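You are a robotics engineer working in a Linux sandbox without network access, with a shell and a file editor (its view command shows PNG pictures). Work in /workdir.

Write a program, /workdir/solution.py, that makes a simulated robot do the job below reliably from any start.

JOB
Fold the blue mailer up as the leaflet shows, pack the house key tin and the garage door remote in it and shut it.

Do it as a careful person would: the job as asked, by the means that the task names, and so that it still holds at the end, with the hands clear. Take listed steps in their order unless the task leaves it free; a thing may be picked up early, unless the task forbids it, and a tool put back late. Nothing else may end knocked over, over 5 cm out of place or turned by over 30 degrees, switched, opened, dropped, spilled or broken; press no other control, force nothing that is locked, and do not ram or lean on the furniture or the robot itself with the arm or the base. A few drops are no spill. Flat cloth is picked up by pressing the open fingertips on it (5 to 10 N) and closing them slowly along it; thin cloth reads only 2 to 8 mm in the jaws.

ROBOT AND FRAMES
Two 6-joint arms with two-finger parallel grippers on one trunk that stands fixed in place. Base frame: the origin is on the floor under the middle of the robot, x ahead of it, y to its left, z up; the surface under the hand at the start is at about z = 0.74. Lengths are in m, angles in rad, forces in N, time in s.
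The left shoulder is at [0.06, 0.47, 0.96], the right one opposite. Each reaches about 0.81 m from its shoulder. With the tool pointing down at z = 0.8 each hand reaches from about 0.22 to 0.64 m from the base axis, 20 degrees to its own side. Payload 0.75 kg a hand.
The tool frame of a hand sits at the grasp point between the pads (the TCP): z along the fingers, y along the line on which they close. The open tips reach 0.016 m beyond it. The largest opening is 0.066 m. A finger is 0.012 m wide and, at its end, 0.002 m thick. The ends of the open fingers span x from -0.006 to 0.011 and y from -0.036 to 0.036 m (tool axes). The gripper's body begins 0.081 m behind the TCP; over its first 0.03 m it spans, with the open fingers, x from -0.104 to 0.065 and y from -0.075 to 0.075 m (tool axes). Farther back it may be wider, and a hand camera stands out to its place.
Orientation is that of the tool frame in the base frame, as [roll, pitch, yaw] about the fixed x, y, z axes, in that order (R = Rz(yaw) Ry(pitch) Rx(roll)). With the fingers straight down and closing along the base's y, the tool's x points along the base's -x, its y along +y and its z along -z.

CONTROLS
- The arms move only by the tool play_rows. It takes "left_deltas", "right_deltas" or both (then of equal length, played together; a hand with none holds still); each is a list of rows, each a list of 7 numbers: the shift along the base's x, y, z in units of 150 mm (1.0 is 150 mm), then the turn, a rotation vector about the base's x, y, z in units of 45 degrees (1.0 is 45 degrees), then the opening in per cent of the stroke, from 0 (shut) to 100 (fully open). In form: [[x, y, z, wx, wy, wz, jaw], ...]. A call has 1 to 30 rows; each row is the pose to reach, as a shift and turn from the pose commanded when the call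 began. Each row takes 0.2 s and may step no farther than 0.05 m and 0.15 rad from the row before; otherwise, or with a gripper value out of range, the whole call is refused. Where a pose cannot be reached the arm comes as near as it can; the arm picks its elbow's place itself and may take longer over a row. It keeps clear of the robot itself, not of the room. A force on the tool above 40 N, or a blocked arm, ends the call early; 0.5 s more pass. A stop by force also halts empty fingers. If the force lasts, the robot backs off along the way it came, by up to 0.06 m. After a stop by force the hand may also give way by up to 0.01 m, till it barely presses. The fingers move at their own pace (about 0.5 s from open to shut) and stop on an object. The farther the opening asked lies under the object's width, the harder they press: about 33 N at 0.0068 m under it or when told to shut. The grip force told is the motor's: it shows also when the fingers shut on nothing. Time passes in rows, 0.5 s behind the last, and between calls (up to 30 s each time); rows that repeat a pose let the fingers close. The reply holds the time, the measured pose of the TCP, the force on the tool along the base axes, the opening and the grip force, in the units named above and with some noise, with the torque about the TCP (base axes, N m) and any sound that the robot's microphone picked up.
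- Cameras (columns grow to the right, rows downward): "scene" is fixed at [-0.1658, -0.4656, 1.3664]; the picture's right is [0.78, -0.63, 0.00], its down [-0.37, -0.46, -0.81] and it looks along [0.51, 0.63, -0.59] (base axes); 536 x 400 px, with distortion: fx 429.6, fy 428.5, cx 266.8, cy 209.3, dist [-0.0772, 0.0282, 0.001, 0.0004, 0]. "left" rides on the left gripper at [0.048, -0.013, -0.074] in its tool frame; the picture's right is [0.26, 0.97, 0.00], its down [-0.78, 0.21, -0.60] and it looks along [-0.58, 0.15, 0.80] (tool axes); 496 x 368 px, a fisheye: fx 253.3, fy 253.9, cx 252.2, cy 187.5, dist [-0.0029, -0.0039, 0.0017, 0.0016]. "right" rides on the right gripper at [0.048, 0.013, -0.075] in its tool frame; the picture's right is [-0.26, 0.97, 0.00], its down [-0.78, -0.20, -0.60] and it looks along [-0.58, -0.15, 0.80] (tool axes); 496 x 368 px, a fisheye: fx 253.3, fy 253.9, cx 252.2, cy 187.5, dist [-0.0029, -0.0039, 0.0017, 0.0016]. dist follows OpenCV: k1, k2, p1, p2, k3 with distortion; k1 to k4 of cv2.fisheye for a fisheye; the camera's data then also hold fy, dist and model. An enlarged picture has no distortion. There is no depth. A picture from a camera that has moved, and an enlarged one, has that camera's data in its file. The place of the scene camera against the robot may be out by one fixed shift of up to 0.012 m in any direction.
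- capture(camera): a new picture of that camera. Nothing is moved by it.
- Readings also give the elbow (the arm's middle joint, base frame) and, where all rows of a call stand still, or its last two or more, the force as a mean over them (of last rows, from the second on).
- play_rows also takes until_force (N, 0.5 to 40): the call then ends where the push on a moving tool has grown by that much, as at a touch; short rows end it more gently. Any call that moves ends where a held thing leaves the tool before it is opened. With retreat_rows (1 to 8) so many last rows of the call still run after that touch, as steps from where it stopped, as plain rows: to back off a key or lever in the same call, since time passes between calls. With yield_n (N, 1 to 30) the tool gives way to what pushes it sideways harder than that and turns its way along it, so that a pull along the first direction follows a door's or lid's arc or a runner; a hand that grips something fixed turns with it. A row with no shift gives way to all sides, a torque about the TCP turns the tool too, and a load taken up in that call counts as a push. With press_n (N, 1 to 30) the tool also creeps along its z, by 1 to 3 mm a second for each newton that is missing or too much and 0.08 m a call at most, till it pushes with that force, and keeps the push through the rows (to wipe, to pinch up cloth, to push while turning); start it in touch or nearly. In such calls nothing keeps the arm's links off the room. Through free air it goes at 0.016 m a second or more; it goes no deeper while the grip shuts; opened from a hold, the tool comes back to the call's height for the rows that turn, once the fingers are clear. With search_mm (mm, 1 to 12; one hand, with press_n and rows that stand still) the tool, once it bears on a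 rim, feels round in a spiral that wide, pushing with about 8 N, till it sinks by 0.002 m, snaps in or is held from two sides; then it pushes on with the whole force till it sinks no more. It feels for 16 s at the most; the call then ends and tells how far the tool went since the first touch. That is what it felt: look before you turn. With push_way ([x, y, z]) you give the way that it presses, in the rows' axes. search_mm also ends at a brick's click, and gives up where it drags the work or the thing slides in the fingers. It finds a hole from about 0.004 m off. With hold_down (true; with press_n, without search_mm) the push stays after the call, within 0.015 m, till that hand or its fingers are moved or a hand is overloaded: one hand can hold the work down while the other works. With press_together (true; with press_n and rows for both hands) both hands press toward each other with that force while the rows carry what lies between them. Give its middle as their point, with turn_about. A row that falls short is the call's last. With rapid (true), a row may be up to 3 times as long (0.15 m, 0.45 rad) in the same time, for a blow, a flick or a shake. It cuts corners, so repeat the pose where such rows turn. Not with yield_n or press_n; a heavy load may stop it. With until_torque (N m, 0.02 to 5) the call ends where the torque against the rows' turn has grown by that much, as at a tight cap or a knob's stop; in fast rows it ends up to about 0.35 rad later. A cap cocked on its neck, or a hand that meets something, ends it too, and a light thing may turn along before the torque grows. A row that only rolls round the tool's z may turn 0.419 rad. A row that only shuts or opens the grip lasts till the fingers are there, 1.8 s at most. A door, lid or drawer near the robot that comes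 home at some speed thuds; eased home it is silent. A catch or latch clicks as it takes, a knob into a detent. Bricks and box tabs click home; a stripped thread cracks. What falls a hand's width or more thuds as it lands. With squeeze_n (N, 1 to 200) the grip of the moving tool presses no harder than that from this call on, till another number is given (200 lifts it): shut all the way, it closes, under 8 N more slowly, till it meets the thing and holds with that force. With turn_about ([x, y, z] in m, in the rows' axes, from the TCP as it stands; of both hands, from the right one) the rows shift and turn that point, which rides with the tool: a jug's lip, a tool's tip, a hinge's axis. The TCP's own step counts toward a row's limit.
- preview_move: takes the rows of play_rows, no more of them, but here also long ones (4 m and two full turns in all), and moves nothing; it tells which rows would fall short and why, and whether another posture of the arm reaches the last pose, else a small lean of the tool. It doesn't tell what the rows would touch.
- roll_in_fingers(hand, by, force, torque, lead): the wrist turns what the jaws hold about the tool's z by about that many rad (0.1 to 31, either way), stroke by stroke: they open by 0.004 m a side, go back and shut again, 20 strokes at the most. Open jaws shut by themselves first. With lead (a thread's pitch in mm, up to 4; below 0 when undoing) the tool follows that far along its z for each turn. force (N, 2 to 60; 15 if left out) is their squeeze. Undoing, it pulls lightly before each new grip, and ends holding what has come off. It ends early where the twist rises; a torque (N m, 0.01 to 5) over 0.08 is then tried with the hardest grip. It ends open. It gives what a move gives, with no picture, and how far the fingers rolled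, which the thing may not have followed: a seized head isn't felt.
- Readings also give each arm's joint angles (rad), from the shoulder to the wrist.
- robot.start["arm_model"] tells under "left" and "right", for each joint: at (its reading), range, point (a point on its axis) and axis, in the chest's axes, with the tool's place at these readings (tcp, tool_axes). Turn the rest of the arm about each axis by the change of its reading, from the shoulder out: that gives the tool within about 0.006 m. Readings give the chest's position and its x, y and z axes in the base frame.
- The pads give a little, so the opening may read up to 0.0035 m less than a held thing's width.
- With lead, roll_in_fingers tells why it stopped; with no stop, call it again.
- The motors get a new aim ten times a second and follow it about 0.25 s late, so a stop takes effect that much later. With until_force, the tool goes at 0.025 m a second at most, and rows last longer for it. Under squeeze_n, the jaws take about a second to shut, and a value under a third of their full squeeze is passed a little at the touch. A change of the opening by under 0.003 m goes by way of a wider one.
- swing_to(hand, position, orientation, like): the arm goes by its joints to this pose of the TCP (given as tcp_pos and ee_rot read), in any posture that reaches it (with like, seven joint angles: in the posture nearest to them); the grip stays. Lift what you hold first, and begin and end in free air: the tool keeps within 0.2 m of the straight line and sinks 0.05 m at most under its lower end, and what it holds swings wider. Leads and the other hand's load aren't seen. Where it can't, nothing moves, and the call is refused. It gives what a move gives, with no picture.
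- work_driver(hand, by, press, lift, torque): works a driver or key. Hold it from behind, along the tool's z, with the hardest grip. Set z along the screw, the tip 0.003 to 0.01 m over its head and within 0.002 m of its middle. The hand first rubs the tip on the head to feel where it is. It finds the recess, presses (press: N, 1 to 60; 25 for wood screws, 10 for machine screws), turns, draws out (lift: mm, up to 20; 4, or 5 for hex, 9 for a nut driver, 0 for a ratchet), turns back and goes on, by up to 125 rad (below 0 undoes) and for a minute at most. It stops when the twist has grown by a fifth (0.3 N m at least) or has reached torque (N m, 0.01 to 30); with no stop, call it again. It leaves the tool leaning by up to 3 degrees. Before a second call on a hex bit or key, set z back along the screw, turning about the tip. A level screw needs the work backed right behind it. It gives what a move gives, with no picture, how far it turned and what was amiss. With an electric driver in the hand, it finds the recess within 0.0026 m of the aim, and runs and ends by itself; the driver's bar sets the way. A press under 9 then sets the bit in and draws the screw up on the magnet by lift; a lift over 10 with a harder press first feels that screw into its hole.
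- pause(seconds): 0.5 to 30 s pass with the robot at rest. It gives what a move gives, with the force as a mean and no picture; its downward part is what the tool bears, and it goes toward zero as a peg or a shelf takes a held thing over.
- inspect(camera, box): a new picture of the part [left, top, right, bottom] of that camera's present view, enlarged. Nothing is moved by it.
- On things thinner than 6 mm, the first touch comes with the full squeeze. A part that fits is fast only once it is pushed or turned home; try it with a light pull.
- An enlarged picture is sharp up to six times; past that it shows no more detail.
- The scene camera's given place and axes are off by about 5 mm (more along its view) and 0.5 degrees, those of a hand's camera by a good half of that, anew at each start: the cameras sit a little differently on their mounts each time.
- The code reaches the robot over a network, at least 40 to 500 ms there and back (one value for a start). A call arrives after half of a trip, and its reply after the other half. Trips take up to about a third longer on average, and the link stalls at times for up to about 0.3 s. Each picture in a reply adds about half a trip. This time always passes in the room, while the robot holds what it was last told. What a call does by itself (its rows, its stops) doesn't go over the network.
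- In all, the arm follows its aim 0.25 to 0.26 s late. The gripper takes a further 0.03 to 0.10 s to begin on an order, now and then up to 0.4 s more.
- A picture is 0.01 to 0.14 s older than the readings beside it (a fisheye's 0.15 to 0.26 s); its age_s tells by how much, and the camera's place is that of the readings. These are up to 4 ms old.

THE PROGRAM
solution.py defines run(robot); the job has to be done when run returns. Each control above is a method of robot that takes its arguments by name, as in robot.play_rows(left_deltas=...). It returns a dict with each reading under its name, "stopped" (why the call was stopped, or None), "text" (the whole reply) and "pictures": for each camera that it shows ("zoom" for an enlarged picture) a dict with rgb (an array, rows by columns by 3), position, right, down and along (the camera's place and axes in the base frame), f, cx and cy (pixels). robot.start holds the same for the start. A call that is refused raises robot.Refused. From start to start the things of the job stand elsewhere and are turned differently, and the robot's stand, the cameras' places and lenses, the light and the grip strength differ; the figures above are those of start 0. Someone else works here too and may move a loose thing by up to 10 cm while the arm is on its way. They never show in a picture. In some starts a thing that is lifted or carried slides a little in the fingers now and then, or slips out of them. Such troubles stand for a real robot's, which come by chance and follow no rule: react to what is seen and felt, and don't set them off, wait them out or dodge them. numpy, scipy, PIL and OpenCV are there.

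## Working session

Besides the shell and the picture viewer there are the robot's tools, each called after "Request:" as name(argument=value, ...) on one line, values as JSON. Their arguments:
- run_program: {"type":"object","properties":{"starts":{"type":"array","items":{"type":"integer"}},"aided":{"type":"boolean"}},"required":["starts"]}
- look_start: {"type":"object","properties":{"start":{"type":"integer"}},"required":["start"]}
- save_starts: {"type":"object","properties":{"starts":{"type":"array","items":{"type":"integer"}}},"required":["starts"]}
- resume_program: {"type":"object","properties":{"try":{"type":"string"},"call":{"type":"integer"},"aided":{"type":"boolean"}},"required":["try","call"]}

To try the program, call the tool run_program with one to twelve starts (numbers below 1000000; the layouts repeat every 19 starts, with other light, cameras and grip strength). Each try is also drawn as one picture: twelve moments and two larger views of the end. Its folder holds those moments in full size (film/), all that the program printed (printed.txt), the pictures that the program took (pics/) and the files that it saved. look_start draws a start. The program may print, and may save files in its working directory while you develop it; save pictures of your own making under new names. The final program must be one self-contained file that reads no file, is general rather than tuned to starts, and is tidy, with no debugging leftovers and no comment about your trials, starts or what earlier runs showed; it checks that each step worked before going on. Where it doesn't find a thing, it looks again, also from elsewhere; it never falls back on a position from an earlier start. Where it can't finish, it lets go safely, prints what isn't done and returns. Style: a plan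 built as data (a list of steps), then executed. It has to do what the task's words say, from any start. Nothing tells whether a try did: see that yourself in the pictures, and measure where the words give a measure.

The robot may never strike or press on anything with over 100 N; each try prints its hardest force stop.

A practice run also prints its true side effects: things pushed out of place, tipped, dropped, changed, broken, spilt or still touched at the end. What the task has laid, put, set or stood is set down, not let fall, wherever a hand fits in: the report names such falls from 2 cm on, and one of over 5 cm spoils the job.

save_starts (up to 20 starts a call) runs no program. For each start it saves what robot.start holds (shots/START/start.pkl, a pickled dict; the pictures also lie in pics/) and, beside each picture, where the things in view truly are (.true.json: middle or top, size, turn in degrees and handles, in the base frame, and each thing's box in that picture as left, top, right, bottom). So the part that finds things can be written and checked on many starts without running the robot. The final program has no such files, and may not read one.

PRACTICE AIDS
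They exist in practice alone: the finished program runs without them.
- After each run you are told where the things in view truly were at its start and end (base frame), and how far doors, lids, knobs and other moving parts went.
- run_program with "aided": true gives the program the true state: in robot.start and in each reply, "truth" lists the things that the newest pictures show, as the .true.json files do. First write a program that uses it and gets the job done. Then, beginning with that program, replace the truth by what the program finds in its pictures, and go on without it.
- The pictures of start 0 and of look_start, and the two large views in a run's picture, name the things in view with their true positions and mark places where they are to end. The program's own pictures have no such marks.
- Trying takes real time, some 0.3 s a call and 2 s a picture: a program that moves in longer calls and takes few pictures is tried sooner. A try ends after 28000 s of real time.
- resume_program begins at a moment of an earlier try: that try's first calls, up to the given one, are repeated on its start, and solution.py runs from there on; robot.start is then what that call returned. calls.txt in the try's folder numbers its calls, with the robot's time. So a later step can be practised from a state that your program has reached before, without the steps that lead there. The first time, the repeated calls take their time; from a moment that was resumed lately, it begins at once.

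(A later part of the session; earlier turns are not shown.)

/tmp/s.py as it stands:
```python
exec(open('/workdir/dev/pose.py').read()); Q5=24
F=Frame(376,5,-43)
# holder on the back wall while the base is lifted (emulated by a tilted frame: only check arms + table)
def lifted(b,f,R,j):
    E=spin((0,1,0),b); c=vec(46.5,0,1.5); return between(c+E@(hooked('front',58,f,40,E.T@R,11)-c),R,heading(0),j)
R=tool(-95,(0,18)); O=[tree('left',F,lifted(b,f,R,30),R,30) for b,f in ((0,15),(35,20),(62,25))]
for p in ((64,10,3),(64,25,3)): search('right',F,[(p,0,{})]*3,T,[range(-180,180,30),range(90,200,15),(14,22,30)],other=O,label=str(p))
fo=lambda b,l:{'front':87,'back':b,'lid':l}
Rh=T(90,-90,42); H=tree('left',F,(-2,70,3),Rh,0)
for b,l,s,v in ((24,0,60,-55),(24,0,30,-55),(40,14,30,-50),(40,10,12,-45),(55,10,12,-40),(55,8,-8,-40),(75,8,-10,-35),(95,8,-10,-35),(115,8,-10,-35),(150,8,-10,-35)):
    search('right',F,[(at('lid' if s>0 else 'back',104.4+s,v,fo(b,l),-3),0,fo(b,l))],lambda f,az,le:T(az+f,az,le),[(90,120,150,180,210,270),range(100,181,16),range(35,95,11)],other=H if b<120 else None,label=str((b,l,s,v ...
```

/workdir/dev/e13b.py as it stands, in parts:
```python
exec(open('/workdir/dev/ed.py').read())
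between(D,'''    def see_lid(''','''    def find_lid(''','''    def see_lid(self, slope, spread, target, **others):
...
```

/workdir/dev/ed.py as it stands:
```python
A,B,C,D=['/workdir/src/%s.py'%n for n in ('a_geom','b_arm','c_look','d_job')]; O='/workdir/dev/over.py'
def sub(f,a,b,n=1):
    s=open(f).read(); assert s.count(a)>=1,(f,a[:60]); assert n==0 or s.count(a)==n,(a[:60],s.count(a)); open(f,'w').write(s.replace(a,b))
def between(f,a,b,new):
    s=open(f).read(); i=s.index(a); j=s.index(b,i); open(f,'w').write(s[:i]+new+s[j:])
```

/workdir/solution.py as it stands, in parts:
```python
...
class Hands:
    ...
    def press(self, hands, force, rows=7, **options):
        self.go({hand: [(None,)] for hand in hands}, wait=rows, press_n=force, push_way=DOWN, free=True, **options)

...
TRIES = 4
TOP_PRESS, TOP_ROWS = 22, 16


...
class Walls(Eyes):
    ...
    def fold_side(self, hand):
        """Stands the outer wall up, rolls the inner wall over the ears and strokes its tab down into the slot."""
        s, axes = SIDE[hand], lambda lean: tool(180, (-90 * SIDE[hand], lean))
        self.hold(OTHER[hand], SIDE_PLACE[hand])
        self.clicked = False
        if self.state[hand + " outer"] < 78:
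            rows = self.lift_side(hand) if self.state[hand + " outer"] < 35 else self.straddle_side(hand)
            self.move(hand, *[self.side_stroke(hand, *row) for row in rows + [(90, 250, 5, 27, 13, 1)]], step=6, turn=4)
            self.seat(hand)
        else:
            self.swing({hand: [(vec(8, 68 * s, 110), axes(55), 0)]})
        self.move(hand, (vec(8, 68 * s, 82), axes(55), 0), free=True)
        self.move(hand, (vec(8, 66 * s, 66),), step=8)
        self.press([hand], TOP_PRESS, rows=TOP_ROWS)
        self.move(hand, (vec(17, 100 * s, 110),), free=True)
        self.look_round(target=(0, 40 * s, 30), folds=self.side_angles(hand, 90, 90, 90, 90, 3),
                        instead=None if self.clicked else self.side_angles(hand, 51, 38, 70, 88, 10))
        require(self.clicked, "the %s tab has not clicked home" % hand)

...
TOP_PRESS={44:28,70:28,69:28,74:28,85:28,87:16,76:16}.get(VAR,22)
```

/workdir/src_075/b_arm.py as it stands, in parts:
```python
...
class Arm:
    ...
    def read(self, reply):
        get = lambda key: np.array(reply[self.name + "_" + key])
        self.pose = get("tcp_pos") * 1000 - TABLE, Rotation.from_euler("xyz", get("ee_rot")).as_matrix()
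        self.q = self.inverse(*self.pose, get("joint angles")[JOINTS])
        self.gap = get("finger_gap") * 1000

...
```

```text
truly, parts that move: blue mailer left inner wall turns from 90 (shut) to 0 (open) degrees: -0 at the start, -0 to 110 on the way, 87.9 at the end; blue mailer left wall top turns from 90 (shut) to 0 (open) degrees: -0 at the start, -0 to 93.6 on the way, 91.4 at the end; blue mailer left outer wall turns from 90 (shut) to 0 (open) degrees: 0 at the start, 0 to 90.6 on the way, 89.5 at the end; blue mailer left back ear turns from 90 (shut) to 0 (open) degrees: 0 at the start, -46.9 to 172 on the way, 89.4 at the end; blue mailer left front ear turns from 90 (shut) to 0 (open) degrees: -0 at the start, -59 to 152.4 on the way, 89.4 at the end; blue mailer left lid wing turns from 90 (shut) to 0 (open) degrees: -0 at the start, -0 to 172 on the way, 103.2 at the end; blue mailer right front ear turns from 90 (shut) to 0 (open) degrees: -0 at the start, -84.4 to 148.9 on the way, 89.4 at the end; blue mailer back wall turns from 90 (shut) to 0 (open) degrees: -0 at the start, -0.5 to 153.5 on the way, 91.3 at the end
t 1091.8

start 87: the program ran to its end; ended at 917 s after 535 calls; force stops 0; side effects: none; picture: runs/077_start87/film.png
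truly, at the start (base frame, m): blue mailer middle [0.37, 0.053, 0.741], turned -97.0 degrees; house key tin middle [0.443, 0.358, 0.748], turned 157.0 degrees; blue mailer inside top [0.373, 0.052, 0.743], turned -97.0 degrees; garage door remote middle [0.381, -0.262, 0.748], turned -5.0 degrees; blue mailer right wall top middle [0.353, -0.091, 0.741], turned to -0.0 degrees (shut 90.0, open 0.0); blue mailer right outer wall middle [0.356, -0.059, 0.741], turned to -0.0 degrees (shut 90.0, open 0.0); blue mailer right inner wall middle [0.349, -0.122, 0.741], turned to -0.0 degrees (shut 90.0, open 0.0); blue mailer right front ear middle [0.284, -0.038, 0.741], turned to -0.0 degrees (shut 90.0, open 0.0); blue mailer right back ear middle [0.431, -0.055, 0.741], turned to 0.0 degrees (shut 90.0, open 0.0); blue mailer front wall middle [0.295, 0.062, 0.741], turned to 0.0 degrees (shut 90.0, open 0.0); blue mailer left front ear middle [0.308, 0.161, 0.741], turned to -0.0 degrees (shut 90.0, open 0.0); blue mailer back wall middle [0.445, 0.044, 0.741], turned to -0.0 degrees (shut 90.0, open 0.0); blue mailer right lid wing middle [0.507, -0.057, 0.741], turned to 0.0 degrees (shut 90.0, open 0.0); blue mailer left outer wall middle [0.383, 0.164, 0.741], turned to -0.0 degrees (shut 90.0, open 0.0); blue mailer left wall top middle [0.387, 0.197, 0.741], turned to -0.0 degrees (shut 90.0, open 0.0); blue mailer left inner wall middle [0.39, 0.228, 0.741], turned to -0.0 degrees (shut 90.0, open 0.0)
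truly, at the end (base frame, m): blue mailer middle [0.398, 0.005, 0.741], turned -97.0 degrees; house key tin middle [0.393, -0.003, 0.751], turned 82.0 degrees; blue mailer inside top [0.402, 0.004, 0.743], turned -97.0 degrees; garage door remote middle [0.392, -0.008, 0.767], turned 81.0 degrees; blue mailer right wall top middle [0.387, -0.075, 0.799], turned to 91.2 degrees (shut 90.0, open 0.0); blue mailer right front ear middle [0.361, -0.071, 0.769], turned to 89.4 degrees (shut 90.0, open 0.0); blue mailer right outer wall middle [0.387, -0.078, 0.771], turned to 89.5 degrees (shut 90.0, open 0.0); blue mailer left wall top middle [0.408, 0.084, 0.799], turned to 91.3 degrees (shut 90.0, open 0.0); blue mailer right inner wall middle [0.388, -0.071, 0.771], turned to 88.1 degrees (shut 90.0, open 0.0); blue mailer right lid wing middle [0.391, -0.062, 0.777], turned to 103.2 degrees (shut 90.0, open 0.0); blue mailer right back ear middle [0.413, -0.078, 0.769], turned to 89.4 degrees (shut 90.0, open 0.0); blue mailer left outer wall middle [0.409, 0.087, 0.771], turned to 89.5 degrees (shut 90.0, open 0.0); blue mailer left inner wall middle [0.408, 0.08, 0.771], turned to 88.0 degrees (shut 90.0, open 0.0); blue mailer left lid wing middle [0.408, 0.071, 0.777], turned to 103.2 degrees (shut 90.0, open 0.0); blue mailer left front ear middle [0.382, 0.088, 0.769], turned to 89.4 degrees (shut 90.0, open 0.0); blue mailer lid middle [0.398, 0.005, 0.797], turned to 91.8 degrees (shut 90.0, open 0.0)
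truly, parts that move: blue mailer right wall top turns from 90 (shut) to 0 (open) degrees: -0 at the start, -0 to 93.8 on the way, 91.2 at the end; blue mailer right outer wall turns from 90 (shut) to 0 (open) degrees: -0 at the start, -1.8 to 90.5 on the way, 89.5 at the end; blue mailer right inner wall turns from 90 (shut) to 0 (open) degrees: -0 at the start, -0 to 110.9 on the way, 88.1 at the end; blue mailer right front ear turns from 90 (shut) to 0 (open) degrees: -0 at the start, -90.6 to 152.1 on the way, 89.4 at the end; blue mailer right back ear turns from 90 (shut) to 0 (open) degrees: 0 at the start, -31.9 to 172 on the way, 89.4 at the end; blue mailer front wall turns from 90 (shut) to 0 (open) degrees: 0 at the start, -1.2 to 158.7 on the way, 89.2 at the end; blue mailer left front ear turns from 90 (shut) to 0 (open) degrees: -0 at the start, -69.6 to 148.4 on the way, 89.4 at the end; blue mailer back wall turns from 90 (shut) to 0 (open) degrees: -0 at the start, -0.1 to 150.5 on the way, 91.1 at the end
t 916.5
```

```bash
cd /workdir; cp -r src src_077
python3 - <<'E'
import glob,re
for f in sorted(glob.glob('/workdir/runs/077_start*/dev.txt')):
    t=open(f).read(); out=[]
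    for i,k in ((5,'LBE'),(7,'RBE')):
        seg=t[t.index('== %d '%i):t.index('== %d '%(i+1))]
        L=[l for l in seg.split('\n') if 'TRUE fold_ear' in l]
        a=[int(x) for l in L for x in re.findall(k+r'=(-?\d+)',l)]; b=[int(x) for l in L for x in re.findall(r'back=(\d+)',l)]
        out.append('%s back%s'%(a[a.index(172)-4:a.index(172)] if 172 in a else a,min(b or [0])))
    fl=re.findall(r'flap=(-?\d+)',''.join(l for l in t.split('\n') if 'TRUE' in l))
    print(f[-10:-8],*out,'flap',fl[-3:],'!!'*t.count('!!'),t.count('edge shows'))
E
```

```text
44 [95, 108, 118, 127] back79 [96, 108, 116, 125] back80 flap ['92']  1
69 [96, 108, 115, 124] back82 [96, 109, 116, 125] back85 flap ['91']  1
70 [92, 108, 115, 124] back82 [96, 111, 117, 127] back81 flap ['98']  1
74 [95, 107, 116, 128] back80 [96, 108, 115, 123] back85 flap ['96']  1
75 [95, 107, 116, 125] back82 [97, 110, 117, 125] back81 flap ['94']  1
76 [93, 106, 116, 126] back84 [98, 108, 118, 126] back84 flap ['97']  1
81 [96, 107, 117, 126] back81 [95, 110, 106, 128] back80 flap ['95'] !! 1
82 [97, 110, 119, 128] back83 [96, 109, 118, 126] back82 flap ['93']  1
83 [94, 107, 115, 123] back86 [95, 110, 118, 125] back0 flap ['95']  1
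85 [96, 110, 119, 128] back81 [97, 110, 117, 126] back84 flap ['94']  1
86 [94, 107, 116, 126] back84 [96, 108, 118, 126] back83 flap ['98']  1
87 [95, 108, 115, 126] back76 [96, 108, 117, 125] back0 flap ['94']  1
```

```bash
cd /workdir; python3 - <<'E'
exec(open('/workdir/dev/ed.py').read())
sub(D,'self.press([hand], TOP_PRESS, rows=TOP_ROWS)','self.press([hand], 22, rows=16)')
sub(D,'TOP_PRESS, TOP_ROWS = 22, 16\n','')
E
./mk final; python3 -m pyflakes solution.py 2>&1 | head; python3 -c "import ast;ast.parse(open('solution.py').read())"; awk 'length>121' solution.py | head -3; grep -n "open(\|print(\|truth\|start[0-9]" solution.py; sed -n 1,16p solution.py; rm -rf src_078; cp -r src src_078; cp solution.py final_078.py; wc -l solution.py
```

```text
python3.13: No module named pyflakes
1517:                print("Could not %s: %s" % (title, trouble))
1520:            print("Not done:", "; ".join(entry[0] for entry in PLAN[index:]))
"""Folds the mailer, packs the tin and the remote in it and shuts it.

The hand cameras find the flat blank, which also serves to calibrate both arms. A model of the mailer is fitted
to new pictures round each step. Card springs back, so each crease is folded well past the angle that it is to
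keep. The steps are listed in PLAN at the end of this file.
"""
from contextlib import suppress

import cv2
import numpy as np
from scipy.ndimage import map_coordinates
from scipy.spatial.transform import Rotation

# Lengths are in mm and angles in degrees, except for joint angles (rad).
# World: the robot's base frame with z = 0 on the table.
# Mailer frame: origin under the middle of its base, u toward the lid, v to the left.
1522 solution.py
```

Request:
run_program(starts=[88,89,90,91,92,93,94,95,96,97,98,99])

```text
start 88: the program ran to its end; ended at 809 s after 443 calls; force stops 0; side effects: none; picture: runs/078_start88/film.png
truly, at the start (base frame, m): blue mailer middle [0.37, 0.03, 0.741], turned -69.0 degrees; house key tin middle [0.396, 0.36, 0.748], turned -164.0 degrees; blue mailer inside top [0.374, 0.032, 0.743], turned -69.0 degrees; garage door remote middle [0.355, -0.279, 0.748], turned 49.0 degrees; blue mailer left lid wing middle [0.475, 0.171, 0.741], turned to 0.0 degrees (shut 90.0, open 0.0); blue mailer left back ear middle [0.403, 0.15, 0.741], turned to 0.0 degrees (shut 90.0, open 0.0); blue mailer left inner wall middle [0.306, 0.195, 0.741], turned to -0.0 degrees (shut 90.0, open 0.0); blue mailer left wall top middle [0.318, 0.165, 0.741], turned to -0.0 degrees (shut 90.0, open 0.0); blue mailer left outer wall middle [0.329, 0.135, 0.741], turned to -0.0 degrees (shut 90.0, open 0.0); blue mailer lid middle [0.509, 0.084, 0.741], turned to -0.0 degrees (shut 90.0, open 0.0); blue mailer tuck flap middle [0.575, 0.11, 0.741], turned to -0.0 degrees (shut 90.0, open 0.0); blue mailer right front ear middle [0.337, -0.09, 0.741], turned to -0.0 degrees (shut 90.0, open 0.0); blue mailer back wall middle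 [0.441, 0.057, 0.741], turned to -0.0 degrees (shut 90.0, open 0.0); blue mailer front wall middle [0.3, 0.003, 0.741], turned to 0.0 degrees (shut 90.0, open 0.0); blue mailer right outer wall middle [0.411, -0.075, 0.741], turned to -0.0 degrees (shut 90.0, open 0.0); blue mailer right wall top middle [0.422, -0.105, 0.741], turned to -0.0 degrees (shut 90.0, open 0.0)
truly, at the end (base frame, m): blue mailer middle [0.389, 0.008, 0.741], turned -93.0 degrees; house key tin middle [0.383, 0.004, 0.751], turned 89.0 degrees; blue mailer inside top [0.393, 0.008, 0.743], turned -93.0 degrees; garage door remote middle [0.383, -0.004, 0.767], turned 87.0 degrees; blue mailer right wall top middle [0.385, -0.072, 0.8], turned to 89.4 degrees (shut 90.0, open 0.0); blue mailer right front ear middle [0.358, -0.07, 0.769], turned to 89.4 degrees (shut 90.0, open 0.0); blue mailer right outer wall middle [0.385, -0.075, 0.771], turned to 89.5 degrees (shut 90.0, open 0.0); blue mailer right inner wall middle [0.385, -0.068, 0.771], turned to 89.9 degrees (shut 90.0, open 0.0); blue mailer right lid wing middle [0.388, -0.059, 0.777], turned to 103.2 degrees (shut 90.0, open 0.0); blue mailer left wall top middle [0.393, 0.088, 0.8], turned to 89.6 degrees (shut 90.0, open 0.0); blue mailer right back ear middle [0.411, -0.073, 0.769], turned to 89.4 degrees (shut 90.0, open 0.0); blue mailer left outer wall middle [0.393, 0.092, 0.771], turned to 89.5 degrees (shut 90.0, open 0.0); blue mailer left inner wall middle [0.393, 0.085, 0.771], turned to 89.7 degrees (shut 90.0, open 0.0); blue mailer left front ear middle [0.366, 0.09, 0.769], turned to 89.4 degrees (shut 90.0, open 0.0); blue mailer left lid wing middle [0.395, 0.075, 0.777], turned to 103.2 degrees (shut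 90.0, open 0.0); blue mailer lid middle [0.39, 0.008, 0.797], turned to 92.0 degrees (shut 90.0, open 0.0)
truly, parts that move: blue mailer left lid wing turns from 90 (shut) to 0 (open) degrees: 0 at the start, -1 to 172 on the way, 103.2 at the end; blue mailer left back ear turns from 90 (shut) to 0 (open) degrees: 0 at the start, -32.7 to 172 on the way, 89.4 at the end; blue mailer left inner wall turns from 90 (shut) to 0 (open) degrees: -0 at the start, -0 to 107.6 on the way, 89.7 at the end; blue mailer left wall top turns from 90 (shut) to 0 (open) degrees: -0 at the start, -0 to 90.8 on the way, 89.6 at the end; blue mailer left outer wall turns from 90 (shut) to 0 (open) degrees: -0 at the start, -0 to 90.6 on the way, 89.5 at the end; blue mailer lid turns from 90 (shut) to 0 (open) degrees: -0 at the start, -104.5 to 95.1 on the way, 92 at the end; blue mailer tuck flap turns from 90 (shut) to 0 (open) degrees: -0 at the start, -1.9 to 115.8 on the way, 87.5 at the end; blue mailer right front ear turns from 90 (shut) to 0 (open) degrees: -0 at the start, -86.1 to 148.5 on the way, 89.4 at the end

start 89: the program ran to its end; ended at 971 s after 475 calls; force stops 0; side effects: none; picture: runs/078_start89/film.png
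truly, at the start (base frame, m): blue mailer middle [0.433, 0.089, 0.742], turned -54.0 degrees; house key tin middle [0.436, 0.321, 0.748], turned 135.0 degrees; blue mailer inside top [0.437, 0.091, 0.743], turned -54.0 degrees; garage door remote middle [0.429, -0.267, 0.748], turned -106.0 degrees; blue mailer right front ear middle [0.433, -0.036, 0.742], turned to -0.0 degrees (shut 90.0, open 0.0); blue mailer left wall top middle [0.347, 0.205, 0.742], turned to -0.0 degrees (shut 90.0, open 0.0); blue mailer left outer wall middle [0.367, 0.179, 0.742], turned to -0.0 degrees (shut 90.0, open 0.0); blue mailer left inner wall middle [0.329, 0.23, 0.742], turned to -0.0 degrees (shut 90.0, open 0.0); blue mailer left back ear middle [0.434, 0.213, 0.742], turned to 0.0 degrees (shut 90.0, open 0.0); blue mailer right wall top middle [0.519, -0.028, 0.742], turned to -0.0 degrees (shut 90.0, open 0.0); blue mailer right inner wall middle [0.538, -0.053, 0.742], turned to -0.0 degrees (shut 90.0, open 0.0); blue mailer left front ear middle [0.315, 0.125, 0.742], turned to -0.0 degrees (shut 90.0, open 0.0); blue mailer right outer wall middle [0.5, -0.002, 0.742], turned to -0.0 degrees (shut 90.0, open 0.0); blue mailer front wall middle [0.373, 0.044, 0.742], turned to -0.0 degrees (shut 90.0, open 0.0); blue mailer left lid wing middle [0.498, 0.252, 0.742], turned to -0.0 degrees (shut 90.0, open 0.0); blue mailer back wall middle [0.494, 0.133, 0.742], turned to -0.0 degrees (shut 90.0, open 0.0)
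truly, at the end (base frame, m): blue mailer middle [0.401, 0.012, 0.741], turned -95.0 degrees; house key tin middle [0.399, 0.005, 0.751], turned 86.0 degrees; blue mailer inside top [0.405, 0.012, 0.743], turned -95.0 degrees; garage door remote middle [0.395, -0.001, 0.767], turned -95.0 degrees; blue mailer right wall top middle [0.395, -0.067, 0.8], turned to 87.7 degrees (shut 90.0, open 0.0); blue mailer right front ear middle [0.369, -0.065, 0.769], turned to 89.4 degrees (shut 90.0, open 0.0); blue mailer right outer wall middle [0.394, -0.071, 0.771], turned to 89.5 degrees (shut 90.0, open 0.0); blue mailer right inner wall middle [0.395, -0.064, 0.772], turned to 91.6 degrees (shut 90.0, open 0.0); blue mailer left wall top middle [0.408, 0.092, 0.8], turned to 89.3 degrees (shut 90.0, open 0.0); blue mailer right lid wing middle [0.399, -0.055, 0.777], turned to 103.2 degrees (shut 90.0, open 0.0); blue mailer right back ear middle [0.421, -0.07, 0.769], turned to 89.4 degrees (shut 90.0, open 0.0); blue mailer left outer wall middle [0.408, 0.096, 0.771], turned to 89.5 degrees (shut 90.0, open 0.0); blue mailer left inner wall middle [0.408, 0.089, 0.771], turned to 90.0 degrees (shut 90.0, open 0.0); blue mailer left lid wing middle [0.41, 0.079, 0.777], turned to 103.3 degrees (shut 90.0, open 0.0); blue mailer left front ear middle [0.382, 0.094, 0.769], turned to 89.4 degrees (shut 90.0, open 0.0); blue mailer lid middle [0.403, 0.012, 0.797], turned to 93.1 degrees (shut 90.0, open 0.0)
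truly, parts that move: blue mailer right front ear turns from 90 (shut) to 0 (open) degrees: -0 at the start, -57.7 to 150.5 on the way, 89.4 at the end; blue mailer left wall top turns from 90 (shut) to 0 (open) degrees: -0 at the start, -0 to 89.9 on the way, 89.3 at the end; blue mailer left outer wall turns from 90 (shut) to 0 (open) degrees: -0 at the start, -2.3 to 90.6 on the way, 89.5 at the end; blue mailer left inner wall turns from 90 (shut) to 0 (open) degrees: -0 at the start, -0 to 111.9 on the way, 90 at the end; blue mailer left back ear turns from 90 (shut) to 0 (open) degrees: 0 at the start, -32.7 to 172 on the way, 89.4 at the end; blue mailer right wall top turns from 90 (shut) to 0 (open) degrees: -0 at the start, -0.2 to 88.5 on the way, 87.7 at the end; blue mailer right inner wall turns from 90 (shut) to 0 (open) degrees: -0 at the start, -0 to 110.8 on the way, 91.6 at the end; blue mailer left front ear turns from 90 (shut) to 0 (open) degrees: -0 at the start, -91.5 to 146.3 on the way, 89.4 at the end

start 90: the program ran to its end; ended at 917 s after 459 calls; force stops 0; side effects: none; picture: runs/078_start90/film.png
truly, at the start (base frame, m): blue mailer middle [0.412, 0.165, 0.742], turned -74.0 degrees; house key tin middle [0.389, 0.427, 0.748], turned 95.0 degrees; blue mailer inside top [0.416, 0.167, 0.743], turned -74.0 degrees; garage door remote middle [0.373, -0.275, 0.748], turned -129.0 degrees; blue mailer left outer wall middle [0.381, 0.274, 0.742], turned to -0.0 degrees (shut 90.0, open 0.0); blue mailer left wall top middle [0.372, 0.305, 0.742], turned to -0.0 degrees (shut 90.0, open 0.0); blue mailer left front ear middle [0.313, 0.242, 0.742], turned to -0.0 degrees (shut 90.0, open 0.0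); blue mailer left inner wall middle [0.364, 0.335, 0.742], turned to -0.0 degrees (shut 90.0, open 0.0); blue mailer left back ear middle [0.456, 0.282, 0.742], turned to 0.0 degrees (shut 90.0, open 0.0); blue mailer front wall middle [0.339, 0.145, 0.742], turned to -0.0 degrees (shut 90.0, open 0.0); blue mailer right front ear middle [0.368, 0.049, 0.742], turned to -0.0 degrees (shut 90.0, open 0.0); blue mailer back wall middle [0.485, 0.186, 0.742], turned to -0.0 degrees (shut 90.0, open 0.0); blue mailer right inner wall middle [0.46, -0.004, 0.742], turned to -0.0 degrees (shut 90.0, open 0.0); blue mailer right wall top middle [0.451, 0.026, 0.742], turned to -0.0 degrees (shut 90.0, open 0.0); blue mailer left lid wing middle [0.53, 0.295, 0.742], turned to -0.0 degrees (shut 90.0, open 0.0); blue mailer right outer wall middle [0.442, 0.057, 0.742], turned to -0.0 degrees (shut 90.0, open 0.0)
truly, at the end (base frame, m): blue mailer middle [0.397, 0.015, 0.741], turned -95.0 degrees; house key tin middle [0.39, 0.01, 0.751], turned 83.0 degrees; blue mailer inside top [0.401, 0.014, 0.743], turned -95.0 degrees; garage door remote middle [0.388, 0.007, 0.767], turned -96.0 degrees; blue mailer right wall top middle [0.389, -0.065, 0.8], turned to 85.2 degrees (shut 90.0, open 0.0); blue mailer right front ear middle [0.362, -0.062, 0.769], turned to 89.4 degrees (shut 90.0, open 0.0); blue mailer right outer wall middle [0.389, -0.068, 0.771], turned to 89.5 degrees (shut 90.0, open 0.0); blue mailer right inner wall middle [0.39, -0.061, 0.772], turned to 94.1 degrees (shut 90.0, open 0.0); blue mailer left wall top middle [0.404, 0.095, 0.8], turned to 89.7 degrees (shut 90.0, open 0.0); blue mailer right lid wing middle [0.392, -0.052, 0.777], turned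 to 103.2 degrees (shut 90.0, open 0.0); blue mailer right back ear middle [0.415, -0.067, 0.768], turned to 89.4 degrees (shut 90.0, open 0.0); blue mailer left outer wall middle [0.405, 0.098, 0.771], turned to 89.5 degrees (shut 90.0, open 0.0); blue mailer left inner wall middle [0.404, 0.091, 0.771], turned to 89.6 degrees (shut 90.0, open 0.0); blue mailer left front ear middle [0.377, 0.097, 0.769], turned to 89.4 degrees (shut 90.0, open 0.0); blue mailer left lid wing middle [0.405, 0.082, 0.777], turned to 103.2 degrees (shut 90.0, open 0.0); blue mailer lid middle [0.397, 0.015, 0.797], turned to 91.6 degrees (shut 90.0, open 0.0)
truly, parts that move: blue mailer left outer wall turns from 90 (shut) to 0 (open) degrees: -0 at the start, -1.9 to 90.6 on the way, 89.5 at the end; blue mailer left wall top turns from 90 (shut) to 0 (open) degrees: -0 at the start, -0 to 89.9 on the way, 89.7 at the end; blue mailer left front ear turns from 90 (shut) to 0 (open) degrees: -0 at the start, -88.4 to 147.4 on the way, 89.4 at the end; blue mailer left inner wall turns from 90 (shut) to 0 (open) degrees: -0 at the start, -0 to 112.3 on the way, 89.6 at the end; blue mailer left back ear turns from 90 (shut) to 0 (open) degrees: 0 at the start, -32.5 to 172 on the way, 89.4 at the end; blue mailer front wall turns from 90 (shut) to 0 (open) degrees: -0 at the start, -1.2 to 157.4 on the way, 89.1 at the end; blue mailer right front ear turns from 90 (shut) to 0 (open) degrees: -0 at the start, -65.4 to 149.6 on the way, 89.4 at the end; blue mailer back wall turns from 90 (shut) to 0 (open) degrees: -0 at the start, -0.4 to 149.9 on the way, 91.3 at the end

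start 91: the program ran to its end; ended at 839 s after 460 calls; force stops 0; side effects: none; picture: runs/078_start91/film.png
truly, at the start (base frame, m): blue mailer middle [0.392, 0.038, 0.741], turned -72.0 degrees; house key tin middle [0.394, 0.426, 0.748], turned -29.0 degrees; blue mailer inside top [0.396, 0.039, 0.743], turned -72.0 degrees; garage door remote middle [0.449, -0.241, 0.748], turned -80.0 degrees; blue mailer right front ear middle [0.353, -0.08, 0.741], turned to -0.0 degrees (shut 90.0, open 0.0); blue mailer right outer wall middle [0.428, -0.069, 0.741], turned to -0.0 degrees (shut 90.0, open 0.0); blue mailer right wall top middle [0.438, -0.099, 0.741], turned to -0.0 degrees (shut 90.0, open 0.0); blue mailer right inner wall middle [0.448, -0.129, 0.741], turned to -0.0 degrees (shut 90.0, open 0.0); blue mailer front wall middle [0.321, 0.014, 0.741], turned to 0.0 degrees (shut 90.0, open 0.0); blue mailer right back ear middle [0.494, -0.034, 0.741], turned to 0.0 degrees (shut 90.0, open 0.0); blue mailer left wall top middle [0.346, 0.175, 0.741], turned to -0.0 degrees (shut 90.0, open 0.0); blue mailer left outer wall middle [0.357, 0.145, 0.741], turned to -0.0 degrees (shut 90.0, open 0.0); blue mailer left inner wall middle [0.336, 0.205, 0.741], turned to -0.0 degrees (shut 90.0, open 0.0); blue mailer left front ear middle [0.29, 0.109, 0.741], turned to -0.0 degrees (shut 90.0, open 0.0); blue mailer back wall middle [0.464, 0.062, 0.741], turned to -0.0 degrees (shut 90.0, open 0.0); blue mailer left back ear middle [0.431, 0.156, 0.741], turned to 0.0 degrees (shut 90.0, open 0.0)
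truly, at the end (base frame, m): blue mailer middle [0.39, 0.008, 0.741], turned -97.0 degrees; house key tin middle [0.385, 0.007, 0.751], turned -99.0 degrees; blue mailer inside top [0.394, 0.008, 0.743], turned -97.0 degrees; garage door remote middle [0.384, 0.001, 0.767], turned -99.0 degrees; blue mailer right wall top middle [0.38, -0.071, 0.799], turned to 94.1 degrees (shut 90.0, open 0.0); blue mailer right front ear middle [0.354, -0.068, 0.769], turned to 89.4 degrees (shut 90.0, open 0.0); blue mailer right outer wall middle [0.38, -0.075, 0.771], turned to 89.5 degrees (shut 90.0, open 0.0); blue mailer right inner wall middle [0.381, -0.068, 0.771], turned to 85.1 degrees (shut 90.0, open 0.0); blue mailer right lid wing middle [0.384, -0.059, 0.777], turned to 103.2 degrees (shut 90.0, open 0.0); blue mailer left wall top middle [0.4, 0.088, 0.799], turned to 94.1 degrees (shut 90.0, open 0.0); blue mailer right back ear middle [0.406, -0.074, 0.768], turned to 89.4 degrees (shut 90.0, open 0.0); blue mailer left outer wall middle [0.4, 0.091, 0.771], turned to 89.5 degrees (shut 90.0, open 0.0); blue mailer left inner wall middle [0.399, 0.084, 0.771], turned to 85.2 degrees (shut 90.0, open 0.0); blue mailer left front ear middle [0.373, 0.091, 0.769], turned to 89.4 degrees (shut 90.0, open 0.0); blue mailer left lid wing middle [0.4, 0.075, 0.777], turned to 103.2 degrees (shut 90.0, open 0.0); blue mailer lid middle [0.39, 0.008, 0.797], turned to 91.7 degrees (shut 90.0, open 0.0)
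truly, parts that move: blue mailer right front ear turns from 90 (shut) to 0 (open) degrees: -0 at the start, -86 to 147.3 on the way, 89.4 at the end; blue mailer right outer wall turns from 90 (shut) to 0 (open) degrees: -0 at the start, -2.6 to 90.6 on the way, 89.5 at the end; blue mailer right wall top turns from 90 (shut) to 0 (open) degrees: -0 at the start, -0 to 98.7 on the way, 94.1 at the end; blue mailer right inner wall turns from 90 (shut) to 0 (open) degrees: -0 at the start, -0 to 93.2 on the way, 85.1 at the end; blue mailer front wall turns from 90 (shut) to 0 (open) degrees: 0 at the start, -1.8 to 152.5 on the way, 89.2 at the end; blue mailer right back ear turns from 90 (shut) to 0 (open) degrees: 0 at the start, -62 to 172 on the way, 89.4 at the end; blue mailer left wall top turns from 90 (shut) to 0 (open) degrees: -0 at the start, -0 to 98.7 on the way, 94.1 at the end; blue mailer left outer wall turns from 90 (shut) to 0 (open) degrees: -0 at the start, -0 to 90.5 on the way, 89.5 at the end

start 92: the program ran to its end; ended at 999 s after 501 calls; force stops 0; side effects: none; picture: runs/078_start92/film.png
truly, at the start (base frame, m): blue mailer middle [0.407, 0.115, 0.742], turned -139.0 degrees; house key tin middle [0.452, 0.313, 0.748], turned -60.0 degrees; blue mailer inside top [0.409, 0.112, 0.743], turned -139.0 degrees; garage door remote middle [0.322, -0.259, 0.748], turned -159.0 degrees; blue mailer right inner wall middle [0.274, -0.001, 0.742], turned to -0.0 degrees (shut 90.0, open 0.0); blue mailer right wall top middle [0.298, 0.02, 0.742], turned to -0.0 degrees (shut 90.0, open 0.0); blue mailer front wall middle [0.357, 0.172, 0.742], turned to -0.0 degrees (shut 90.0, open 0.0); blue mailer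 right outer wall middle [0.322, 0.041, 0.742], turned to -0.0 degrees (shut 90.0, open 0.0); blue mailer left front ear middle [0.433, 0.237, 0.742], turned to -0.0 degrees (shut 90.0, open 0.0); blue mailer right back ear middle [0.38, -0.006, 0.742], turned to -0.0 degrees (shut 90.0, open 0.0); blue mailer left outer wall middle [0.491, 0.189, 0.742], turned to -0.0 degrees (shut 90.0, open 0.0); blue mailer right front ear middle [0.283, 0.105, 0.742], turned to -0.0 degrees (shut 90.0, open 0.0); blue mailer right lid wing middle [0.435, -0.058, 0.742], turned to -0.0 degrees (shut 90.0, open 0.0); blue mailer left wall top middle [0.516, 0.211, 0.742], turned to -0.0 degrees (shut 90.0, open 0.0); blue mailer back wall middle [0.457, 0.058, 0.742], turned to -0.0 degrees (shut 90.0, open 0.0); blue mailer left inner wall middle [0.539, 0.231, 0.742], turned to -0.0 degrees (shut 90.0, open 0.0)
truly, at the end (base frame, m): blue mailer middle [0.396, 0.016, 0.741], turned -97.0 degrees; house key tin middle [0.392, 0.015, 0.751], turned -98.0 degrees; blue mailer inside top [0.4, 0.016, 0.743], turned -97.0 degrees; garage door remote middle [0.39, 0.008, 0.767], turned -98.0 degrees; blue mailer right wall top middle [0.387, -0.063, 0.8], turned to 88.0 degrees (shut 90.0, open 0.0); blue mailer right front ear middle [0.36, -0.06, 0.769], turned to 89.4 degrees (shut 90.0, open 0.0); blue mailer right outer wall middle [0.386, -0.067, 0.771], turned to 89.5 degrees (shut 90.0, open 0.0); blue mailer right inner wall middle [0.387, -0.06, 0.772], turned to 91.3 degrees (shut 90.0, open 0.0); blue mailer right lid wing middle [0.39, -0.051, 0.777], turned to 103.2 degrees (shut 90.0, open 0.0); blue mailer left wall top middle [0.406, 0.096, 0.8], turned to 89.5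 degrees (shut 90.0, open 0.0); blue mailer right back ear middle [0.412, -0.067, 0.769], turned to 89.4 degrees (shut 90.0, open 0.0); blue mailer left outer wall middle [0.407, 0.099, 0.771], turned to 89.5 degrees (shut 90.0, open 0.0); blue mailer left inner wall middle [0.406, 0.092, 0.771], turned to 89.8 degrees (shut 90.0, open 0.0); blue mailer left front ear middle [0.38, 0.099, 0.769], turned to 89.4 degrees (shut 90.0, open 0.0); blue mailer left lid wing middle [0.407, 0.083, 0.777], turned to 103.3 degrees (shut 90.0, open 0.0); blue mailer lid middle [0.397, 0.016, 0.797], turned to 92.3 degrees (shut 90.0, open 0.0)
truly, parts that move: blue mailer right inner wall turns from 90 (shut) to 0 (open) degrees: -0 at the start, -0 to 109.7 on the way, 91.3 at the end; blue mailer right wall top turns from 90 (shut) to 0 (open) degrees: -0 at the start, -0.3 to 88.5 on the way, 88 at the end; blue mailer front wall turns from 90 (shut) to 0 (open) degrees: -0 at the start, -1.1 to 156.7 on the way, 89.8 at the end; blue mailer right outer wall turns from 90 (shut) to 0 (open) degrees: -0 at the start, -0.9 to 90.6 on the way, 89.5 at the end; blue mailer left front ear turns from 90 (shut) to 0 (open) degrees: -0 at the start, -63.4 to 149.9 on the way, 89.4 at the end; blue mailer right back ear turns from 90 (shut) to 0 (open) degrees: -0 at the start, -31.4 to 172 on the way, 89.4 at the end; blue mailer left outer wall turns from 90 (shut) to 0 (open) degrees: -0 at the start, -0 to 90.6 on the way, 89.5 at the end; blue mailer right front ear turns from 90 (shut) to 0 (open) degrees: -0 at the start, -87.9 to 152.2 on the way, 89.4 at the end

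start 93: the program ran to its end; ended at 850 s after 442 calls; force stops 0; side effects: none; picture: runs/078_start93/film.png
truly, at the start (base frame, m): blue mailer middle [0.387, 0.031, 0.741], turned -63.0 degrees; house key tin middle [0.507, 0.364, 0.748], turned -81.0 degrees; blue mailer inside top [0.391, 0.033, 0.743], turned -63.0 degrees; garage door remote middle [0.357, -0.316, 0.748], turned 147.0 degrees; blue mailer right front ear middle [0.368, -0.092, 0.741], turned to -0.0 degrees (shut 90.0, open 0.0); blue mailer front wall middle [0.321, -0.004, 0.741], turned to 0.0 degrees (shut 90.0, open 0.0); blue mailer right outer wall middle [0.439, -0.069, 0.741], turned to -0.0 degrees (shut 90.0, open 0.0); blue mailer right wall top middle [0.454, -0.098, 0.741], turned to -0.0 degrees (shut 90.0, open 0.0); blue mailer right inner wall middle [0.468, -0.126, 0.741], turned to -0.0 degrees (shut 90.0, open 0.0); blue mailer left inner wall middle [0.306, 0.187, 0.741], turned to -0.0 degrees (shut 90.0, open 0.0); blue mailer left wall top middle [0.321, 0.159, 0.741], turned to -0.0 degrees (shut 90.0, open 0.0); blue mailer right back ear middle [0.499, -0.024, 0.741], turned to 0.0 degrees (shut 90.0, open 0.0); blue mailer left back ear middle [0.407, 0.154, 0.741], turned to 0.0 degrees (shut 90.0, open 0.0); blue mailer left outer wall middle [0.336, 0.131, 0.741], turned to -0.0 degrees (shut 90.0, open 0.0); blue mailer left front ear middle [0.276, 0.086, 0.741], turned to -0.0 degrees (shut 90.0, open 0.0); blue mailer back wall middle [0.455, 0.066, 0.741], turned to -0.0 degrees (shut 90.0, open 0.0)
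truly, at the end (base frame, m): blue mailer middle [0.392, 0.018, 0.741], turned -94.0 degrees; house key tin middle [0.39, 0.019, 0.751], turned -95.0 degrees; blue mailer inside top [0.396, 0.018, 0.743], turned -94.0 degrees; garage door remote middle [0.39, 0.01, 0.767], turned -95.0 degrees; blue mailer right wall top middle [0.386, -0.062, 0.799], turned to 91.5 degrees (shut 90.0, open 0.0); blue mailer right front ear middle [0.359, -0.059, 0.769], turned to 89.4 degrees (shut 90.0, open 0.0); blue mailer right outer wall middle [0.386, -0.065, 0.771], turned to 89.5 degrees (shut 90.0, open 0.0); blue mailer right inner wall middle [0.386, -0.058, 0.771], turned to 87.8 degrees (shut 90.0, open 0.0); blue mailer left wall top middle [0.399, 0.098, 0.799], turned to 91.5 degrees (shut 90.0, open 0.0); blue mailer right lid wing middle [0.389, -0.049, 0.777], turned to 103.2 degrees (shut 90.0, open 0.0); blue mailer right back ear middle [0.412, -0.063, 0.769], turned to 89.4 degrees (shut 90.0, open 0.0); blue mailer left outer wall middle [0.399, 0.102, 0.771], turned to 89.5 degrees (shut 90.0, open 0.0); blue mailer left inner wall middle [0.398, 0.095, 0.771], turned to 87.7 degrees (shut 90.0, open 0.0); blue mailer left lid wing middle [0.4, 0.085, 0.777], turned to 103.3 degrees (shut 90.0, open 0.0); blue mailer left front ear middle [0.372, 0.1, 0.769], turned to 89.4 degrees (shut 90.0, open 0.0); blue mailer lid middle [0.393, 0.018, 0.797], turned to 92.1 degrees (shut 90.0, open 0.0)
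truly, parts that move: blue mailer right front ear turns from 90 (shut) to 0 (open) degrees: -0 at the start, -85.3 to 152.7 on the way, 89.4 at the end; blue mailer front wall turns from 90 (shut) to 0 (open) degrees: 0 at the start, -1.5 to 151.9 on the way, 89.1 at the end; blue mailer right outer wall turns from 90 (shut) to 0 (open) degrees: -0 at the start, -2.2 to 90.6 on the way, 89.5 at the end; blue mailer right wall top turns from 90 (shut) to 0 (open) degrees: -0 at the start, -0 to 98.7 on the way, 91.5 at the end; blue mailer right inner wall turns from 90 (shut) to 0 (open) degrees: -0 at the start, -0 to 111.3 on the way, 87.8 at the end; blue mailer left inner wall turns from 90 (shut) to 0 (open) degrees: -0 at the start, -0 to 110.6 on the way, 87.7 at the end; blue mailer left wall top turns from 90 (shut) to 0 (open) degrees: -0 at the start, -0 to 98.5 on the way, 91.5 at the end; blue mailer right back ear turns from 90 (shut) to 0 (open) degrees: 0 at the start, -53.8 to 172 on the way, 89.4 at the end

start 94: the program ran to its end; ended at 810 s after 459 calls; force stops 0; side effects: none; picture: runs/078_start94/film.png
truly, at the start (base frame, m): blue mailer middle [0.418, 0.03, 0.741], turned -66.0 degrees; house key tin middle [0.368, 0.341, 0.748], turned 126.0 degrees; blue mailer inside top [0.422, 0.031, 0.743], turned -66.0 degrees; garage door remote middle [0.382, -0.226, 0.748], turned 14.0 degrees; blue mailer left wall top middle [0.358, 0.162, 0.741], turned to -0.0 degrees (shut 90.0, open 0.0); blue mailer left outer wall middle [0.372, 0.132, 0.741], turned to -0.0 degrees (shut 90.0, open 0.0); blue mailer left inner wall middle [0.345, 0.19, 0.741], turned to -0.0 degrees (shut 90.0, open 0.0); blue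 mailer left back ear middle [0.444, 0.151, 0.741], turned to 0.0 degrees (shut 90.0, open 0.0); blue mailer right front ear middle [0.392, -0.092, 0.741], turned to -0.0 degrees (shut 90.0, open 0.0); blue mailer left front ear middle [0.31, 0.09, 0.741], turned to -0.0 degrees (shut 90.0, open 0.0); blue mailer front wall middle [0.35, -0.001, 0.741], turned to 0.0 degrees (shut 90.0, open 0.0); blue mailer left lid wing middle [0.516, 0.176, 0.741], turned to 0.0 degrees (shut 90.0, open 0.0); blue mailer right outer wall middle [0.465, -0.073, 0.741], turned to -0.0 degrees (shut 90.0, open 0.0); blue mailer right wall top middle [0.478, -0.102, 0.741], turned to -0.0 degrees (shut 90.0, open 0.0); blue mailer back wall middle [0.487, 0.061, 0.741], turned to -0.0 degrees (shut 90.0, open 0.0); blue mailer right inner wall middle [0.491, -0.131, 0.741], turned to -0.0 degrees (shut 90.0, open 0.0)
truly, at the end (base frame, m): blue mailer middle [0.393, 0.011, 0.741], turned -99.0 degrees; house key tin middle [0.389, 0.008, 0.751], turned 82.0 degrees; blue mailer inside top [0.397, 0.01, 0.743], turned -99.0 degrees; garage door remote middle [0.392, 0.0, 0.767], turned 81.0 degrees; blue mailer right wall top middle [0.381, -0.068, 0.8], turned to 89.2 degrees (shut 90.0, open 0.0); blue mailer right front ear middle [0.354, -0.064, 0.769], turned to 89.4 degrees (shut 90.0, open 0.0); blue mailer right outer wall middle [0.38, -0.072, 0.771], turned to 89.5 degrees (shut 90.0, open 0.0); blue mailer right inner wall middle [0.381, -0.065, 0.771], turned to 90.1 degrees (shut 90.0, open 0.0); blue mailer right lid wing middle [0.385, -0.056, 0.777], turned to 103.2 degrees (shut 90.0, open 0.0); blue mailer left wall top middle [0.405, 0.09, 0.8], turned to 89.4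 degrees (shut 90.0, open 0.0); blue mailer right back ear middle [0.407, -0.072, 0.769], turned to 89.5 degrees (shut 90.0, open 0.0); blue mailer left outer wall middle [0.406, 0.094, 0.771], turned to 89.5 degrees (shut 90.0, open 0.0); blue mailer left inner wall middle [0.404, 0.086, 0.771], turned to 89.9 degrees (shut 90.0, open 0.0); blue mailer left front ear middle [0.379, 0.094, 0.769], turned to 89.4 degrees (shut 90.0, open 0.0); blue mailer left lid wing middle [0.405, 0.077, 0.777], turned to 103.3 degrees (shut 90.0, open 0.0); blue mailer lid middle [0.394, 0.011, 0.797], turned to 92.0 degrees (shut 90.0, open 0.0)
truly, parts that move: blue mailer left wall top turns from 90 (shut) to 0 (open) degrees: -0 at the start, -0 to 96.1 on the way, 89.4 at the end; blue mailer left outer wall turns from 90 (shut) to 0 (open) degrees: -0 at the start, -1.9 to 90.6 on the way, 89.5 at the end; blue mailer left inner wall turns from 90 (shut) to 0 (open) degrees: -0 at the start, -0 to 110.7 on the way, 89.9 at the end; blue mailer left back ear turns from 90 (shut) to 0 (open) degrees: 0 at the start, -54.1 to 172 on the way, 89.5 at the end; blue mailer right front ear turns from 90 (shut) to 0 (open) degrees: -0 at the start, -62.1 to 149.1 on the way, 89.4 at the end; blue mailer left front ear turns from 90 (shut) to 0 (open) degrees: -0 at the start, -87.9 to 151.8 on the way, 89.4 at the end; blue mailer front wall turns from 90 (shut) to 0 (open) degrees: 0 at the start, -2.3 to 156.4 on the way, 89.1 at the end; blue mailer left lid wing turns from 90 (shut) to 0 (open) degrees: 0 at the start, -1 to 172 on the way, 103.3 at the end

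start 95: the program ran to its end; ended at 926 s after 474 calls; force stops 0; side effects: none; picture: runs/078_start95/film.png
truly, at the start (base frame, m): blue mailer middle [0.341, 0.083, 0.741], turned -110.0 degrees; house key tin middle [0.435, 0.4, 0.748], turned -69.0 degrees; blue mailer inside top [0.345, 0.081, 0.743], turned -110.0 degrees; garage door remote middle [0.293, -0.23, 0.748], turned 130.0 degrees; blue mailer left wall top middle [0.389, 0.219, 0.741], turned to -0.0 degrees (shut 90.0, open 0.0); blue mailer right outer wall middle [0.303, -0.023, 0.741], turned to -0.0 degrees (shut 90.0, open 0.0); blue mailer right wall top middle [0.293, -0.054, 0.741], turned to -0.0 degrees (shut 90.0, open 0.0); blue mailer left outer wall middle [0.379, 0.189, 0.741], turned to -0.0 degrees (shut 90.0, open 0.0); blue mailer left inner wall middle [0.4, 0.249, 0.741], turned to -0.0 degrees (shut 90.0, open 0.0); blue mailer left front ear middle [0.305, 0.202, 0.741], turned to -0.0 degrees (shut 90.0, open 0.0); blue mailer right inner wall middle [0.282, -0.084, 0.741], turned to -0.0 degrees (shut 90.0, open 0.0); blue mailer right front ear middle [0.238, 0.013, 0.741], turned to -0.0 degrees (shut 90.0, open 0.0); blue mailer right back ear middle [0.377, -0.036, 0.741], turned to 0.0 degrees (shut 90.0, open 0.0); blue mailer left back ear middle [0.444, 0.152, 0.741], turned to 0.0 degrees (shut 90.0, open 0.0); blue mailer front wall middle [0.27, 0.108, 0.741], turned to 0.0 degrees (shut 90.0, open 0.0); blue mailer back wall middle [0.412, 0.057, 0.741], turned to -0.0 degrees (shut 90.0, open 0.0)
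truly, at the end (base frame, m): blue mailer middle [0.388, 0.014, 0.741], turned -96.0 degrees; house key tin middle [0.383, 0.012, 0.751], turned -94.0 degrees; blue mailer inside top [0.392, 0.014, 0.743], turned -96.0 degrees; garage door remote middle [0.379, 0.0, 0.767], turned 86.0 degrees; blue mailer right wall top middle [0.38, -0.066, 0.8], turned to 89.8 degrees (shut 90.0, open 0.0); blue mailer right front ear middle [0.353, -0.063, 0.769], turned to 89.4 degrees (shut 90.0, open 0.0); blue mailer right outer wall middle [0.38, -0.069, 0.771], turned to 89.5 degrees (shut 90.0, open 0.0); blue mailer right inner wall middle [0.38, -0.062, 0.771], turned to 89.5 degrees (shut 90.0, open 0.0); blue mailer left wall top middle [0.396, 0.094, 0.8], turned to 89.9 degrees (shut 90.0, open 0.0); blue mailer right lid wing middle [0.383, -0.053, 0.777], turned to 103.2 degrees (shut 90.0, open 0.0); blue mailer right back ear middle [0.406, -0.068, 0.769], turned to 89.4 degrees (shut 90.0, open 0.0); blue mailer left outer wall middle [0.396, 0.097, 0.771], turned to 89.5 degrees (shut 90.0, open 0.0); blue mailer left inner wall middle [0.395, 0.09, 0.771], turned to 89.4 degrees (shut 90.0, open 0.0); blue mailer left front ear middle [0.369, 0.097, 0.769], turned to 89.4 degrees (shut 90.0, open 0.0); blue mailer left lid wing middle [0.396, 0.081, 0.777], turned to 103.3 degrees (shut 90.0, open 0.0); blue mailer lid middle [0.388, 0.014, 0.797], turned to 91.8 degrees (shut 90.0, open 0.0)
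truly, parts that move: blue mailer left wall top turns from 90 (shut) to 0 (open) degrees: -0 at the start, -0 to 92.4 on the way, 89.9 at the end; blue mailer right outer wall turns from 90 (shut) to 0 (open) degrees: -0 at the start, -0.9 to 90.6 on the way, 89.5 at the end; blue mailer right wall top turns from 90 (shut) to 0 (open) degrees: -0 at the start, -0 to 91.3 on the way, 89.8 at the end; blue mailer left outer wall turns from 90 (shut) to 0 (open) degrees: -0 at the start, -0 to 90.6 on the way, 89.5 at the end; blue mailer left inner wall turns from 90 (shut) to 0 (open) degrees: -0 at the start, -0 to 110.9 on the way, 89.4 at the end; blue mailer left front ear turns from 90 (shut) to 0 (open) degrees: -0 at the start, -60.3 to 148.6 on the way, 89.4 at the end; blue mailer right inner wall turns from 90 (shut) to 0 (open) degrees: -0 at the start, -0 to 111 on the way, 89.5 at the end; blue mailer right front ear turns from 90 (shut) to 0 (open) degrees: -0 at the start, -86.6 to 148.9 on the way, 89.4 at the end

start 96: the program ran to its end; ended at 887 s after 443 calls; force stops 0; side effects: none; picture: runs/078_start96/film.png
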